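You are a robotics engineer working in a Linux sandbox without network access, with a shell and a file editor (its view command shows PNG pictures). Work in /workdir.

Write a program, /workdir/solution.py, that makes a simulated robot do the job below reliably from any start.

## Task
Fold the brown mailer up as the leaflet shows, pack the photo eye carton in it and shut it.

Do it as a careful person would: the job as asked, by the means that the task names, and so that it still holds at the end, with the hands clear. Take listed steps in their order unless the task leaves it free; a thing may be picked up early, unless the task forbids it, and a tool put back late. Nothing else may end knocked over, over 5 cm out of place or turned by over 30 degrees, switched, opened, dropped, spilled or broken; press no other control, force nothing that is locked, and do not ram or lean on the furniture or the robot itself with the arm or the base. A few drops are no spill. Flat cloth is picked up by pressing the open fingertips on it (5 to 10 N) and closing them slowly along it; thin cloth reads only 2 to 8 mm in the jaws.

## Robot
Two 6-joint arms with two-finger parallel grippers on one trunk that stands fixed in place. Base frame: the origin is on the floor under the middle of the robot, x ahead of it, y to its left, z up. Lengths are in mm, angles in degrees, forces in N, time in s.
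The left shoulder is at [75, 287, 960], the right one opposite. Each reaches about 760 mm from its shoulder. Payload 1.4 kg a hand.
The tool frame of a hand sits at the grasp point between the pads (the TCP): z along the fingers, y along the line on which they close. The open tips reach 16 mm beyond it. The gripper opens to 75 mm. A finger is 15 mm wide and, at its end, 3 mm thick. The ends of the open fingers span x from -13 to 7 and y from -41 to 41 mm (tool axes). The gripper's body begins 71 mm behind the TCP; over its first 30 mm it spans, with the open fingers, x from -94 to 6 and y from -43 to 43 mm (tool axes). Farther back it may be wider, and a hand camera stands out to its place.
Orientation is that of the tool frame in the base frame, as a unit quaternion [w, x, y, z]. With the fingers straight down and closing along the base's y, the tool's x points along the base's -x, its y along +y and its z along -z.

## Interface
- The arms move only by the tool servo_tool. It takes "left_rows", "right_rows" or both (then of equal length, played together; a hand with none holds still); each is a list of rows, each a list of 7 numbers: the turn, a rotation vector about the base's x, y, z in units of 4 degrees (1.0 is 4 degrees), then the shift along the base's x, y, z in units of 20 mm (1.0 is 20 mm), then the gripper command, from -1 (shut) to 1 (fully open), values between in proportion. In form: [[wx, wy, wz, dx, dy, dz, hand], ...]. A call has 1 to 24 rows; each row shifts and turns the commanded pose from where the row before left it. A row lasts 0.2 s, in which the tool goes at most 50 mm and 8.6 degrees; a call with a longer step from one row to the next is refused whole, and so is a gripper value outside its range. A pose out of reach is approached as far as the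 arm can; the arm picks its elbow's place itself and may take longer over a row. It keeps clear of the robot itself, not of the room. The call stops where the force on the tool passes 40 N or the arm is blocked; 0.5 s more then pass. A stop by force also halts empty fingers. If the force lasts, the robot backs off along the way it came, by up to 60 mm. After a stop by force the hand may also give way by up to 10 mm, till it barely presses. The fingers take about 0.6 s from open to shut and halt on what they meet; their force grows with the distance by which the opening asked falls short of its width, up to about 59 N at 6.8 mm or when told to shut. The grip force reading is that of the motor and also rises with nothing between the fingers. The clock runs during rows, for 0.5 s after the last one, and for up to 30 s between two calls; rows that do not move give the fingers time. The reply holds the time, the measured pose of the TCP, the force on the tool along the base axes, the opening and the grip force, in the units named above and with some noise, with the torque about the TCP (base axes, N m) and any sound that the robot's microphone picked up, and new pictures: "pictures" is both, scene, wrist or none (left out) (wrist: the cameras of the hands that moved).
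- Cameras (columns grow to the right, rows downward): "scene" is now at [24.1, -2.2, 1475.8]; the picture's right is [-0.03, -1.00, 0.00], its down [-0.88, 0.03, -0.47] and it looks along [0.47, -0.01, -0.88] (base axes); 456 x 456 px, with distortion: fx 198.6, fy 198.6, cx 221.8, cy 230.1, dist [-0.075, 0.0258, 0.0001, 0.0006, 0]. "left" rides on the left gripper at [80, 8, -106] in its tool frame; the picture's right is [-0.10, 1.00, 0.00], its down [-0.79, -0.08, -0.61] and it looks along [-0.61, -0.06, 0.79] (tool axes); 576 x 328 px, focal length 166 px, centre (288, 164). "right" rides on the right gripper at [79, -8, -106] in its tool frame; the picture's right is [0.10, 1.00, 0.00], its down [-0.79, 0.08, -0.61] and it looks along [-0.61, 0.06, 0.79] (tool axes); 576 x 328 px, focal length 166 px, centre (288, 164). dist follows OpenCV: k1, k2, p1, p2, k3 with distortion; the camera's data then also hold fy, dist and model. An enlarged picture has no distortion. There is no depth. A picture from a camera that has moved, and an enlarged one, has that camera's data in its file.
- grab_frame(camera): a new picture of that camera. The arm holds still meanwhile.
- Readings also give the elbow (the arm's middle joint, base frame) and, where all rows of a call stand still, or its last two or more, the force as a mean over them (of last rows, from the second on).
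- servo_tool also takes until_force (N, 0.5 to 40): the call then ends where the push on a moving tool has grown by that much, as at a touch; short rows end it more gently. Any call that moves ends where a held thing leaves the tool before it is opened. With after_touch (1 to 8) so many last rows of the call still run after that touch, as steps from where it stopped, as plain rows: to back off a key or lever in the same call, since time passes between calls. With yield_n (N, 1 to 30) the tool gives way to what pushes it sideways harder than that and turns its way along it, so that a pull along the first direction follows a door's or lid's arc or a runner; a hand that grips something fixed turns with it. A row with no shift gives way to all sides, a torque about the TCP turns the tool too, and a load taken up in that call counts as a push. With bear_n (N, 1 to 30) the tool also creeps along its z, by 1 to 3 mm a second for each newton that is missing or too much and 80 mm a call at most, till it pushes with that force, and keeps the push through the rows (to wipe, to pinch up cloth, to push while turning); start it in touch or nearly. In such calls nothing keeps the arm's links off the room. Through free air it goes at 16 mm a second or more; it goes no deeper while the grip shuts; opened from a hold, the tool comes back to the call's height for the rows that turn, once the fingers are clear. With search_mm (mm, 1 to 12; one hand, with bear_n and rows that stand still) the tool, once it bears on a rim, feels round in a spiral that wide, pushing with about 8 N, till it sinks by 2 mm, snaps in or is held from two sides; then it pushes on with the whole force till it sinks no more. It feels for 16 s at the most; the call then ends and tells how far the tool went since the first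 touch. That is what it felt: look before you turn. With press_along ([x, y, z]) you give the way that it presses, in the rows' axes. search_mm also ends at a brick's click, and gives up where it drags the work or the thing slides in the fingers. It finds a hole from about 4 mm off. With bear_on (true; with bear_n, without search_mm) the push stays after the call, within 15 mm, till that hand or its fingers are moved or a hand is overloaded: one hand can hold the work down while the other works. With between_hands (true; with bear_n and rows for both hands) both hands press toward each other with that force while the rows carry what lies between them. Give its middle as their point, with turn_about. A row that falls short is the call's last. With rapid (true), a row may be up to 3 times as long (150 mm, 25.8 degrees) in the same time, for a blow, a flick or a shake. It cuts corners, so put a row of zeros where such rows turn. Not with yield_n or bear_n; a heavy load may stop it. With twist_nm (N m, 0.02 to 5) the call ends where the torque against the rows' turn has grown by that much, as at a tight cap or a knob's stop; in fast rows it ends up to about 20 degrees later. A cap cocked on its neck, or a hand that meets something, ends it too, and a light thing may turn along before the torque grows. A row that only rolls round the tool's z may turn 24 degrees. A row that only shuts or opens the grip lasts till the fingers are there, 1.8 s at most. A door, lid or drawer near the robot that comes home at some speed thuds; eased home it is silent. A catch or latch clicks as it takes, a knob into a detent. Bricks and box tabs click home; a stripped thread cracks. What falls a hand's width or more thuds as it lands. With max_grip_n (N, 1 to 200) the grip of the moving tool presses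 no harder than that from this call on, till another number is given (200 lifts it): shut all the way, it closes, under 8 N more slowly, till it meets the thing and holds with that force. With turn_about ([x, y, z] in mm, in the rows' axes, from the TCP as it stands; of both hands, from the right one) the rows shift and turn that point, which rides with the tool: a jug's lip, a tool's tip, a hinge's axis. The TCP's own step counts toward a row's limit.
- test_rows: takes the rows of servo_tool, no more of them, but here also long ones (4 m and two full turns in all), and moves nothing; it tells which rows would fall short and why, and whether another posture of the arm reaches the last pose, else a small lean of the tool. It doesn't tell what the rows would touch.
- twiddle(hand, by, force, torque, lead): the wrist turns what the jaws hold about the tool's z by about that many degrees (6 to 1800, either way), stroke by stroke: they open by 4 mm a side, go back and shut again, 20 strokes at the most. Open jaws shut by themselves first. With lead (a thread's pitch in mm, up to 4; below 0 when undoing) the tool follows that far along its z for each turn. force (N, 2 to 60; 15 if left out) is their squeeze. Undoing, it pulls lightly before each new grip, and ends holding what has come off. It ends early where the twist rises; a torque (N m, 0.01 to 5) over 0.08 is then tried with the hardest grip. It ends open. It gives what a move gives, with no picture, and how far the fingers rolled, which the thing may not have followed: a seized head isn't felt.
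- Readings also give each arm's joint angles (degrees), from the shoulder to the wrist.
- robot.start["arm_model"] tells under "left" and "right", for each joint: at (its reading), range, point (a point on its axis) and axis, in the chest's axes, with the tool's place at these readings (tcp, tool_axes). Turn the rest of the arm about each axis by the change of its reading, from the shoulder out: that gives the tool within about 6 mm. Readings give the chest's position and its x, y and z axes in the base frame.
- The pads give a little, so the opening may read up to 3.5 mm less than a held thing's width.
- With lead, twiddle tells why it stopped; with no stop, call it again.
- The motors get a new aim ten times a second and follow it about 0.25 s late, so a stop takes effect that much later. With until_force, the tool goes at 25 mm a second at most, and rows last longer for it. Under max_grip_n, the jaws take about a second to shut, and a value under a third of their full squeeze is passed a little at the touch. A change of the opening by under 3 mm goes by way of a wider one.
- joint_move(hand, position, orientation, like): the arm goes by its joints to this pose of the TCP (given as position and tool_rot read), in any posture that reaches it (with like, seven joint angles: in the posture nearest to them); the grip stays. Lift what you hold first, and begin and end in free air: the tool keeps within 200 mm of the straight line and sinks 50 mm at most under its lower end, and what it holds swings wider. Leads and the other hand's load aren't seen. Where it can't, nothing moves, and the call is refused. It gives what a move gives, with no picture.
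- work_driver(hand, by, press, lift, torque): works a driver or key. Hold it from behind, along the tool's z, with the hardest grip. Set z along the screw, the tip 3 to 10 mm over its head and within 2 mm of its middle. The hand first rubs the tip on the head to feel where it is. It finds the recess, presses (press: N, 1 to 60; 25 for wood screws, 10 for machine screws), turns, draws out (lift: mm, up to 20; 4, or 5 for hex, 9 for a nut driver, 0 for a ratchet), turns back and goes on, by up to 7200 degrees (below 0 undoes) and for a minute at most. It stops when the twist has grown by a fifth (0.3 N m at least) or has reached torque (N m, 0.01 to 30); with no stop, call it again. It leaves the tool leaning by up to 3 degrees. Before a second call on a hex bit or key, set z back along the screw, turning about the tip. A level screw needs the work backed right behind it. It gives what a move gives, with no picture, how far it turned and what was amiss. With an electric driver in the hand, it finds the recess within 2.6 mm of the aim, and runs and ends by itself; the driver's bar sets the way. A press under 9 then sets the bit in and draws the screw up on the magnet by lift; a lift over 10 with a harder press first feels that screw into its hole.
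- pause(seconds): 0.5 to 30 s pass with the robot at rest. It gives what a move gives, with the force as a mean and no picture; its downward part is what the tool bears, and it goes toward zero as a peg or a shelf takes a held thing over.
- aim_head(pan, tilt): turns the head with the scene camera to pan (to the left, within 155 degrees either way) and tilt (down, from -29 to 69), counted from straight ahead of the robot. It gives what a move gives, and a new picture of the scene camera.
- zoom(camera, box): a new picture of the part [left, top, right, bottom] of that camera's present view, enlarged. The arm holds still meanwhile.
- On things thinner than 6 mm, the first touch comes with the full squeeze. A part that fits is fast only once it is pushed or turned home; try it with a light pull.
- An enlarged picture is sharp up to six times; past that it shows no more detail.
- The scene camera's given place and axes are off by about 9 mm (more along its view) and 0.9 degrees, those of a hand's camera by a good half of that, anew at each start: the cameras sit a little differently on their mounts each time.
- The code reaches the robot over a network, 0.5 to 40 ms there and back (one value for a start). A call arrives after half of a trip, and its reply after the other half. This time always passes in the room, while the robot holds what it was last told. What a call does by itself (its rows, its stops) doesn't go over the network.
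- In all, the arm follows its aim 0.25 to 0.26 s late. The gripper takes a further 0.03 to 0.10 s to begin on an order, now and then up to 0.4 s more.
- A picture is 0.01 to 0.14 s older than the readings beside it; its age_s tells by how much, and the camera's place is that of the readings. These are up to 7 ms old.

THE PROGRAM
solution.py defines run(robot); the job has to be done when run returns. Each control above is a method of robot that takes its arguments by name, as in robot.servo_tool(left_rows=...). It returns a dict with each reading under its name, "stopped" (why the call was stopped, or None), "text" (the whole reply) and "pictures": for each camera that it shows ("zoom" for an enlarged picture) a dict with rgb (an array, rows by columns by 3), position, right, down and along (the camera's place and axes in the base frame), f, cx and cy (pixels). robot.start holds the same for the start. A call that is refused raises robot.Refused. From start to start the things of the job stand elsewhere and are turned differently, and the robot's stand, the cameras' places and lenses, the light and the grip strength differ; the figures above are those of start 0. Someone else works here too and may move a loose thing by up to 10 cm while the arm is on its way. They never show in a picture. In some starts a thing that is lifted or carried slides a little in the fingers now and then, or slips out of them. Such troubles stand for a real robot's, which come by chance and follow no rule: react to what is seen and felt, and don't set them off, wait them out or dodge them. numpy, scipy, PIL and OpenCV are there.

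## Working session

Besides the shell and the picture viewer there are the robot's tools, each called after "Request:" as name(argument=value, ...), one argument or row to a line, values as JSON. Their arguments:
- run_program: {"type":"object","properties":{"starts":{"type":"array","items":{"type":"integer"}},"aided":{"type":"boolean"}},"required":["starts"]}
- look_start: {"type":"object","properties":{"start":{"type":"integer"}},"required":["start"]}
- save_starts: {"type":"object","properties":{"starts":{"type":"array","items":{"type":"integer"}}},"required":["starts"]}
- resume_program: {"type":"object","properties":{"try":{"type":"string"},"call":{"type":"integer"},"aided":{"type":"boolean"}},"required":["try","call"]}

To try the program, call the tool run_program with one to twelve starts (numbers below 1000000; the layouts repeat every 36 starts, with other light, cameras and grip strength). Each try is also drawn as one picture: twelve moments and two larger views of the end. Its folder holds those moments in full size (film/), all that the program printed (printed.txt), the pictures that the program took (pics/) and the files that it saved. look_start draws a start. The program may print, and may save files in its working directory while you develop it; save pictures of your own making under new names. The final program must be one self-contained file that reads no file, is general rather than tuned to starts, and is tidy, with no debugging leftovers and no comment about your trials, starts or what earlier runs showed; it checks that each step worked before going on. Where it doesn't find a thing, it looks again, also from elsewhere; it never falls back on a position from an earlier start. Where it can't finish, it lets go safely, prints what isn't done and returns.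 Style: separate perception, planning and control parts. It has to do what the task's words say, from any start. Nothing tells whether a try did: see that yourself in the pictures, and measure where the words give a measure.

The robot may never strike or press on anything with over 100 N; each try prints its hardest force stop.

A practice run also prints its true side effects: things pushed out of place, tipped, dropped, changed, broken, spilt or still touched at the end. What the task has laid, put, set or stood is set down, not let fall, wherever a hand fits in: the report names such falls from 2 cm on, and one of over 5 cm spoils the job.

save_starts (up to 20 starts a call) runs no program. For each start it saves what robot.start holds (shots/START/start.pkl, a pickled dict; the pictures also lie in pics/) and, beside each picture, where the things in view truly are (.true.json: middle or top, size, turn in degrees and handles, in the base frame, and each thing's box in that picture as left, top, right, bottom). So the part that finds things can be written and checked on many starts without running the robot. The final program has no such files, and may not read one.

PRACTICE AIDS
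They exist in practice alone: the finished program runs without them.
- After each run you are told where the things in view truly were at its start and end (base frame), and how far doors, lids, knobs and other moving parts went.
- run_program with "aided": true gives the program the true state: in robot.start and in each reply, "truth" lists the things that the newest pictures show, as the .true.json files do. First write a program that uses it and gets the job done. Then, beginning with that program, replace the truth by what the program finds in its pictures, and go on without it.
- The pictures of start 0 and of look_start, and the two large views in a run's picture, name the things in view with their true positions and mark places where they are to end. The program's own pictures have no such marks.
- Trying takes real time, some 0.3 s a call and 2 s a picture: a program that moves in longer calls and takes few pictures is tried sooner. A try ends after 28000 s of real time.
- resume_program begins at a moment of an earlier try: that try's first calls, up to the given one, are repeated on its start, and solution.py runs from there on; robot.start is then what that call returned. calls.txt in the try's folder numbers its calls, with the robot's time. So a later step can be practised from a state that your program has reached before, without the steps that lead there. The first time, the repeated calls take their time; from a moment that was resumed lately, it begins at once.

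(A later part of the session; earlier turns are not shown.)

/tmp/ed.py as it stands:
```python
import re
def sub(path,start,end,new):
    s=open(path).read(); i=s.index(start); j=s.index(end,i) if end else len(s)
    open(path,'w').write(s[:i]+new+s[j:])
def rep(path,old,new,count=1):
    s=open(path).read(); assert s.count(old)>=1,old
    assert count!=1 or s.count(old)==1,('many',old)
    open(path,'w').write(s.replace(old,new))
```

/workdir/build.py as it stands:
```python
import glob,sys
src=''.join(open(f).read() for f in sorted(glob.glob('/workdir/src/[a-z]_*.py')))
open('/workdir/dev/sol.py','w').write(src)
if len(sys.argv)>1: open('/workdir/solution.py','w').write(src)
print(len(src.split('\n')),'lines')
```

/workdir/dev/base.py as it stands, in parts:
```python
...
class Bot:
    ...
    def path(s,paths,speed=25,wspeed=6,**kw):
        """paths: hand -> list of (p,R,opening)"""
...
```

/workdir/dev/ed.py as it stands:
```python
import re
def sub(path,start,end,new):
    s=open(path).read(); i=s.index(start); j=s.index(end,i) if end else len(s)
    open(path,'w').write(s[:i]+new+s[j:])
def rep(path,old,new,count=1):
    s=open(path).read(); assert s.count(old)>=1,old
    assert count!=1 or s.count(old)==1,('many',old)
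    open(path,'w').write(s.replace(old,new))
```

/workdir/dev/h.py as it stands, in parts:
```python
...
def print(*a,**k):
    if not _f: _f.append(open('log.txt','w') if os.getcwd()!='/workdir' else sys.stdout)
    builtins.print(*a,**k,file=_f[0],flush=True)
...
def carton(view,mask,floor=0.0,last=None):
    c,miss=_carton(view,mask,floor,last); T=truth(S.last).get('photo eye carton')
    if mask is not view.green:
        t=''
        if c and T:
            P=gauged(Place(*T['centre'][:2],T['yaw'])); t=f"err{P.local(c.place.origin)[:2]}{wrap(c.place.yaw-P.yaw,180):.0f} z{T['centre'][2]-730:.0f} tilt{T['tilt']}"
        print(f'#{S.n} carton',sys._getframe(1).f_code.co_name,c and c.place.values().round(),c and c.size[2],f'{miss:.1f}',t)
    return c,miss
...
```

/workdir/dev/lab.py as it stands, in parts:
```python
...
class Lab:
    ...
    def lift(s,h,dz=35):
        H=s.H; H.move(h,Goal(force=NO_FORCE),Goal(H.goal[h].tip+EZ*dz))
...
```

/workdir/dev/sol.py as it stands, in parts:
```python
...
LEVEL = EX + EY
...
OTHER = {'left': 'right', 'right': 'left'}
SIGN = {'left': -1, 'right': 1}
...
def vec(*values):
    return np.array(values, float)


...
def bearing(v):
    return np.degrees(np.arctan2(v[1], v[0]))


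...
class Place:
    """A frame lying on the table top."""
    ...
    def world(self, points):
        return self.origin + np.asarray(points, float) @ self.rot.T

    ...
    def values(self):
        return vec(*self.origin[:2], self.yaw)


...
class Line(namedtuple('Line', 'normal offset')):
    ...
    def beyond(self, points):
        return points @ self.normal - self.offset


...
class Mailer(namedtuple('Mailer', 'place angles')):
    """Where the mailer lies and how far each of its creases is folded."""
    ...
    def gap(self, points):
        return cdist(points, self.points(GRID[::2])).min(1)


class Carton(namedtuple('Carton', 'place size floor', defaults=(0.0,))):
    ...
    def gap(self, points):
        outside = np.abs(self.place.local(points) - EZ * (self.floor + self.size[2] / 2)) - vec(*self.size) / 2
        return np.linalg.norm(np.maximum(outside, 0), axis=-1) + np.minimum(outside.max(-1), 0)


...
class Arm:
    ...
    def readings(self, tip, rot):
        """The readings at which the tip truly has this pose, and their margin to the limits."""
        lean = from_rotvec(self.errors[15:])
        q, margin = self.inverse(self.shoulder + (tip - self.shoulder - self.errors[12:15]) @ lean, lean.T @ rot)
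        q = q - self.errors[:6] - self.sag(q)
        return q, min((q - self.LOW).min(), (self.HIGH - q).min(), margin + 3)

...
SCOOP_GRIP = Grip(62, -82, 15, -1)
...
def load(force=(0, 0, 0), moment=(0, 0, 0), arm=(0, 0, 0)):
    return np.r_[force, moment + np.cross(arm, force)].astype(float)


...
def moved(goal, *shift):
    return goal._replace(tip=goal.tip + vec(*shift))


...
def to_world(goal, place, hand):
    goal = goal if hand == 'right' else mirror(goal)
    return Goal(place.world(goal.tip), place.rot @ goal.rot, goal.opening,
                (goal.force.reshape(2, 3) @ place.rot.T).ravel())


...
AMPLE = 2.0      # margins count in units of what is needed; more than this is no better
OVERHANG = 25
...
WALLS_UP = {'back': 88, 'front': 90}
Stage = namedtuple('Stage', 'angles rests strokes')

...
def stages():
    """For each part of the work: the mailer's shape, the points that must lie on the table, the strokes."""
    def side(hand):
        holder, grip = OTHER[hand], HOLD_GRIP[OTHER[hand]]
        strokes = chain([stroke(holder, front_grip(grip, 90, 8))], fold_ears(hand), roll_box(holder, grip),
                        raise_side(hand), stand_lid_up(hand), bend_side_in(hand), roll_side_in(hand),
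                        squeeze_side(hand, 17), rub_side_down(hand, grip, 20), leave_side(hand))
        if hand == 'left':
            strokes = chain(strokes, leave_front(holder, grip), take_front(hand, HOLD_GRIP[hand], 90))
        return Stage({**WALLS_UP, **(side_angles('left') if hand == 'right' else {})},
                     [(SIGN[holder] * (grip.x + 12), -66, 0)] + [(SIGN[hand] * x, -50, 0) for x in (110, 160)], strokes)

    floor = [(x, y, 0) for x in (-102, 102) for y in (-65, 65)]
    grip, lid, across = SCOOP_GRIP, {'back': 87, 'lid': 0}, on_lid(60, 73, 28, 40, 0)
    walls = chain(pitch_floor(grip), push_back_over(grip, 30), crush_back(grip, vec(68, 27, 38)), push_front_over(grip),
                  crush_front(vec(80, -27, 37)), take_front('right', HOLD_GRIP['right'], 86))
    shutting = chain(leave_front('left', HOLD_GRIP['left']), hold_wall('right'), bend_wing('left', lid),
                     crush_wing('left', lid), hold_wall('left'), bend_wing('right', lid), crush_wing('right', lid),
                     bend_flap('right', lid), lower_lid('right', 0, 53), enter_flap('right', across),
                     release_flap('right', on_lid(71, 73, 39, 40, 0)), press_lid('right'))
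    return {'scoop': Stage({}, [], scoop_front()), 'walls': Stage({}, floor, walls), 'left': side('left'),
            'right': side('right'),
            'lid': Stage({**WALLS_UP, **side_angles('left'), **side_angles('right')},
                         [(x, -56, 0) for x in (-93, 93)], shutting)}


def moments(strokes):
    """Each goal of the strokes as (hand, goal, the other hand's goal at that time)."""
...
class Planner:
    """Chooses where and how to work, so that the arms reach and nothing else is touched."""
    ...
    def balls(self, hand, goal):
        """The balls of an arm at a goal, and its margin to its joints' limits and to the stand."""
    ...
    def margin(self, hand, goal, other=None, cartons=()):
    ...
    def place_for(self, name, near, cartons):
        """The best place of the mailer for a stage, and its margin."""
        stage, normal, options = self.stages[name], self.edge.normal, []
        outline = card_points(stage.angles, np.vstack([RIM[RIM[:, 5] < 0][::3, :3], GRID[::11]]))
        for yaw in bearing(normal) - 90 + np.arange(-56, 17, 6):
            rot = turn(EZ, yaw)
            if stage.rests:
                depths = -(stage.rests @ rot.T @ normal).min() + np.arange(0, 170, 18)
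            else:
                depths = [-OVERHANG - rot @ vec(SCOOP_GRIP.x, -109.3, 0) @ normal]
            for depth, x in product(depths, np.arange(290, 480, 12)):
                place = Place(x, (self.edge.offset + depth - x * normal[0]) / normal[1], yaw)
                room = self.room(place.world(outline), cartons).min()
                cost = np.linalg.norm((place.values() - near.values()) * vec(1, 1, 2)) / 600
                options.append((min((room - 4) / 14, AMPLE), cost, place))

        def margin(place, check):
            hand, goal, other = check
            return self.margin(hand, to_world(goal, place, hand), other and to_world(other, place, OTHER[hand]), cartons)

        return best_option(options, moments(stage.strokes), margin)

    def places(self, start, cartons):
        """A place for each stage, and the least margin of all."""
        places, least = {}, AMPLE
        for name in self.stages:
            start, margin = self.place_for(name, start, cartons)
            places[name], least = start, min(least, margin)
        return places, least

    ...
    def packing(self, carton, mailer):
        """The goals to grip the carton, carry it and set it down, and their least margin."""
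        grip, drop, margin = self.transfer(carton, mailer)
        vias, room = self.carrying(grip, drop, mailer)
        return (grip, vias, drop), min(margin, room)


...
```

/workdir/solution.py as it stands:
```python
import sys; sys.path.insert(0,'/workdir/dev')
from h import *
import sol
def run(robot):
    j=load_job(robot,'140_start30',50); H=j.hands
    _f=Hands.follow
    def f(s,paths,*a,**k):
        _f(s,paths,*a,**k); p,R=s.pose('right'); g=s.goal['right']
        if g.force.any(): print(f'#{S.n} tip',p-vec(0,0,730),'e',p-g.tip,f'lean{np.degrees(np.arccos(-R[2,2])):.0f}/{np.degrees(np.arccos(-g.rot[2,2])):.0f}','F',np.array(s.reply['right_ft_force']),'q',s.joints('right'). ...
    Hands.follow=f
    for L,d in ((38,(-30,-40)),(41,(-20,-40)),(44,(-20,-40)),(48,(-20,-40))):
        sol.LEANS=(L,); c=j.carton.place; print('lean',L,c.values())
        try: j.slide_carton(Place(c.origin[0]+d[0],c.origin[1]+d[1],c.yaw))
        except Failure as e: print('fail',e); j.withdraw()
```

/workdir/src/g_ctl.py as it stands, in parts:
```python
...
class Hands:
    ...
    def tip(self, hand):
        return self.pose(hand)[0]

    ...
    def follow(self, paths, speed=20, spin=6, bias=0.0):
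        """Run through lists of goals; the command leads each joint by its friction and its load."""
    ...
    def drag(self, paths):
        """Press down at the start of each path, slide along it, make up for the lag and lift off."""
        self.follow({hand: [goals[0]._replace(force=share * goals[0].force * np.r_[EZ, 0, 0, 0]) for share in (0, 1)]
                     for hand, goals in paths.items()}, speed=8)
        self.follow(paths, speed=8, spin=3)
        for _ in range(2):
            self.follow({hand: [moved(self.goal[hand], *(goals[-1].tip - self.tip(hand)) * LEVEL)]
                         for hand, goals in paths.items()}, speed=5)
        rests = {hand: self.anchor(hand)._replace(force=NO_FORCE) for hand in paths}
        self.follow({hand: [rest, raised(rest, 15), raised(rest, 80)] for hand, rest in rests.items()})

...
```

```bash
cd /workdir; grep -h -B2 -A5 "would meet" runs/140_start*/log.txt | cut -c1-160; python3 - <<'E'
import sys; sys.path.insert(0,'dev')
from ed import *
f='src/f_places.py'
rep(f,"Stage = namedtuple('Stage', 'angles rests strokes')","Stage = namedtuple('Stage', 'angles rests strokes slack', defaults=(0,))")
rep(f,'''"""For each part of the work: the mailer's shape, the points that must lie on the table, the strokes."""''',
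'''"""For each part of the work: the mailer's shape, the points that should lie on the table, the strokes,
    and how far those points may overhang where the arms would not reach otherwise."""''')
rep(f,"[(SIGN[hand] * x, -50, 0) for x in (110, 160)], strokes)","[(SIGN[hand] * x, -50, 0) for x in (110, 160)],\n                     strokes, 36 if hand == 'right' else 0)")
rep(f,"[(x, -56, 0) for x in (-93, 93)], shutting)}","[(x, -56, 0) for x in (-93, 93)], shutting, 36)}")
sub(f,"            if stage.rests:\n","        def margin(place, check):","""            if stage.rests:
                depth, extras = -(stage.rests @ rot.T @ normal).min(), np.arange(-stage.slack, 170, 18)
            else:
                depth, extras = -OVERHANG - rot @ vec(SCOOP_GRIP.x, -109.3, 0) @ normal, [0]
            for extra, x in product(extras, np.arange(290, 480, 12)):
                place = Place(x, (self.edge.offset + depth + extra - x * normal[0]) / normal[1], yaw)
                room = self.room(place.world(outline), cartons).min()
                cost = np.linalg.norm((place.values() - near.values()) * vec(1, 1, 2)) / 600
                options.append((min((room - 4) / 14, AMPLE if extra >= 0 else 0.45 + extra / 90), cost, place))

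""")
E
python3 build.py; cat > /tmp/t.py <<'E'
import sys,pickle,glob; sys.path.insert(0,'/workdir/dev')
import sol; from sol import *
class Refused(Exception): pass
np.set_printoptions(precision=1,suppress=True,linewidth=200)
for run,n in [a.split(':') for a in sys.argv[1:]]:
    j=pickle.load(open(f'/workdir/runs/{run}/state{n}.pkl','rb'))[0]; P=j.planner; P.stages=Planner(P.arms,None,None,None).stages
    print(run,'carton',j.carton.place.values(),'normal',bearing(P.edge.normal).round())
    for name,place in P.places(j.mailer.place,[j.carton])[0].items():
        rows=[]
        for i,(hand,goal,other) in enumerate(moments(P.stages[name].strokes)):
            g=to_world(goal,place,hand); o=other and to_world(other,place,OTHER[hand])
            c,r,m=P.balls(hand,g); q,lim=P.arms[hand].readings(g.tip,g.rot)
            rows.append((P.margin(hand,g,o,[j.carton]),i,hand,goal.tip,q,lim,m,(P.room(c)-r).min(),(j.carton.gap(c)-r).min()))
        rows.sort(key=lambda r:r[0]); print(name,place.values(),'rest',P.stages[name].rests and P.edge.beyond(place.world(P.stages[name].rests)).min().round(),round(rows[0][0],2))
        for r in rows[:5]:
            if r[0]<0.1: print('   %.1f'%r[0],r[1],r[2],r[3].round(),r[4].round(),'lim%.0f m%.1f room%.0f cart%.0f'%r[5:])
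    print('pack',P.packing(j.carton,Mailer(place,P.stages['lid'].angles))[1])
E
(python3 /tmp/t.py 140_start33:180 > /tmp/a.txt 2>&1 & python3 /tmp/t.py 140_start27:50 > /tmp/b.txt 2>&1; wait); cat /tmp/a.txt /tmp/b.txt
```

```text
2462 lines
140_start33 carton [620.2 -37.9 178.7] normal 45.0
scoop [398. 169. -47.] rest [] 2.17
walls [386.  182.9 -59. ] rest 0.0 0.5
left [458.  109.2 -47. ] rest 18.0 -0.93
   -0.9 97 right [ 92. -57.  92.] [  29.   78.   13.   99.   56. -108.] lim-11 m-0.9 room218 cart91
   -0.8 30 right [-18. -56. 139.] [ 59.  74.  13.  98. 106. -73.] lim-10 m-0.8 room306 cart229
   -0.6 43 left [228.   8.  80.] [-32.  17. 144.  20.  44.  22.] lim31 m-0.6 room269 cart402
   -0.4 44 left [218.   8.  15.] [-30.  34. 145.  -0.  44.  25.] lim30 m-0.4 room232 cart387
right [446. 156. -89.] rest -36.0 0.02
   0.0 3 right [133. 105.  25.] [22. 90. 13. 60. 52. 17.] lim0 m0.0 room126 cart8
lid [386.  156.3 -89. ] rest -36.0 0.08
   0.1 84 right [ 12.  66. 190.] [ 43.  68.  13.  73.  61. -40.] lim1 m0.1 room282 cart209
   0.1 85 right [ 12.  66. 190.] [ 43.  68.  13.  73.  61. -40.] lim1 m0.1 room282 cart209
   0.1 83 right [ 18.  67. 198.] [ 43.  67.  13.  74.  61. -40.] lim1 m0.1 room285 cart215
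pack 0.3479116316214038
140_start27 carton [615.7  -7.7 218.3] normal 45.0
scoop [386.  162.4 -47. ] rest [] 2.24
walls [398.  139.3 -53. ] rest 0.0 0.77
left [446.   77.1 -47. ] rest -0.0 -0.62
   -0.6 43 left [228.   8.  80.] [-27.  13. 149.  13.  46.  29.] lim26 m-0.6 room337 cart382
   -0.4 44 left [218.   8.  15.] [-25.  33. 150.  -9.  46.  32.] lim25 m-0.4 room298 cart368
   -0.1 97 right [ 92. -57.  92.] [  27.   67.   35.   89.   56. -109.] lim-1 m-0.1 room238 cart113
   0.0 30 right [-18. -56. 139.] [ 59.  63.  34.  87. 106. -73.] lim1 m0.0 room335 cart222
right [470. 124. -95.] rest -36.0 0.67
lid [386.  137.6 -89. ] rest -36.0 0.09
   0.1 84 right [ 12.  66. 190.] [ 42.  68.  13.  73.  61. -40.] lim1 m0.1 room306 cart208
   0.1 85 right [ 12.  66. 190.] [ 42.  68.  13.  73.  61. -40.] lim1 m0.1 room306 cart208
   0.1 83 right [ 18.  67. 198.] [ 42.  67.  13.  74.  61. -41.] lim1 m0.1 room310 cart214
pack 0.34791163162140315
```

```bash
cd /workdir; python3 - <<'E'
import sys; sys.path.insert(0,'dev')
from ed import *
g='src/g_ctl.py'
rep(g,"""        for _ in range(2):
            self.follow({hand: [moved(self.goal[hand], *(goals[-1].tip - self.tip(hand)) * LEVEL)]
                         for hand, goals in paths.items()}, speed=5)
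""","""        for _ in range(2):
            lags = {hand: goals[-1].tip - self.tip(hand) for hand, goals in paths.items()}
            if max(lag[2] for lag in lags.values()) < 11:
                self.follow({hand: [moved(self.goal[hand], *lag * LEVEL)] for hand, lag in lags.items()}, speed=5)
""")
rep(g,'''make up for the lag and lift off."""''','''make up for the lag unless a tip has slid off, and lift."""''')
E
python3 build.py x; cp solution.py cand_v4.py; awk 'length>122{print FNR": "length}' solution.py; grep -n "def slide_carton" -A16 solution.py; python3 -c "import solution"
```

```text
2463 lines
1559: 124
1864: 124
2122:    def slide_carton(self, target):
2123-        paths = self.planner.drag_carton(self.carton, target, self.mailer)
2124-        self.hands.hover(paths, 90)
2125-        self.hands.play([stroke('right', raised(drawn_back(paths['right'][0], 35), 12)._replace(force=NO_FORCE))])
2126-        if self.carton_offset() is None:
2127-            self.hands.hover(paths, 90)
2128-        else:
2129-            self.hands.hover(paths, 20)
2130-            self.hands.drag(paths)
2131-            self.carton = self.carton._replace(place=target)
2132-        self.hands.park('right')
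2133-        self.find_carton()
2134-
2135-    def improve_carton(self, tray, workroom=()):
2136-        """Slide the carton to a better spot; tells whether there was one."""
2137-        spot = self.planner.picking_spot(self.carton, self.mailer, tray, workroom)
2138-        if np.linalg.norm(spot.origin - self.carton.place.origin) < 25:
```

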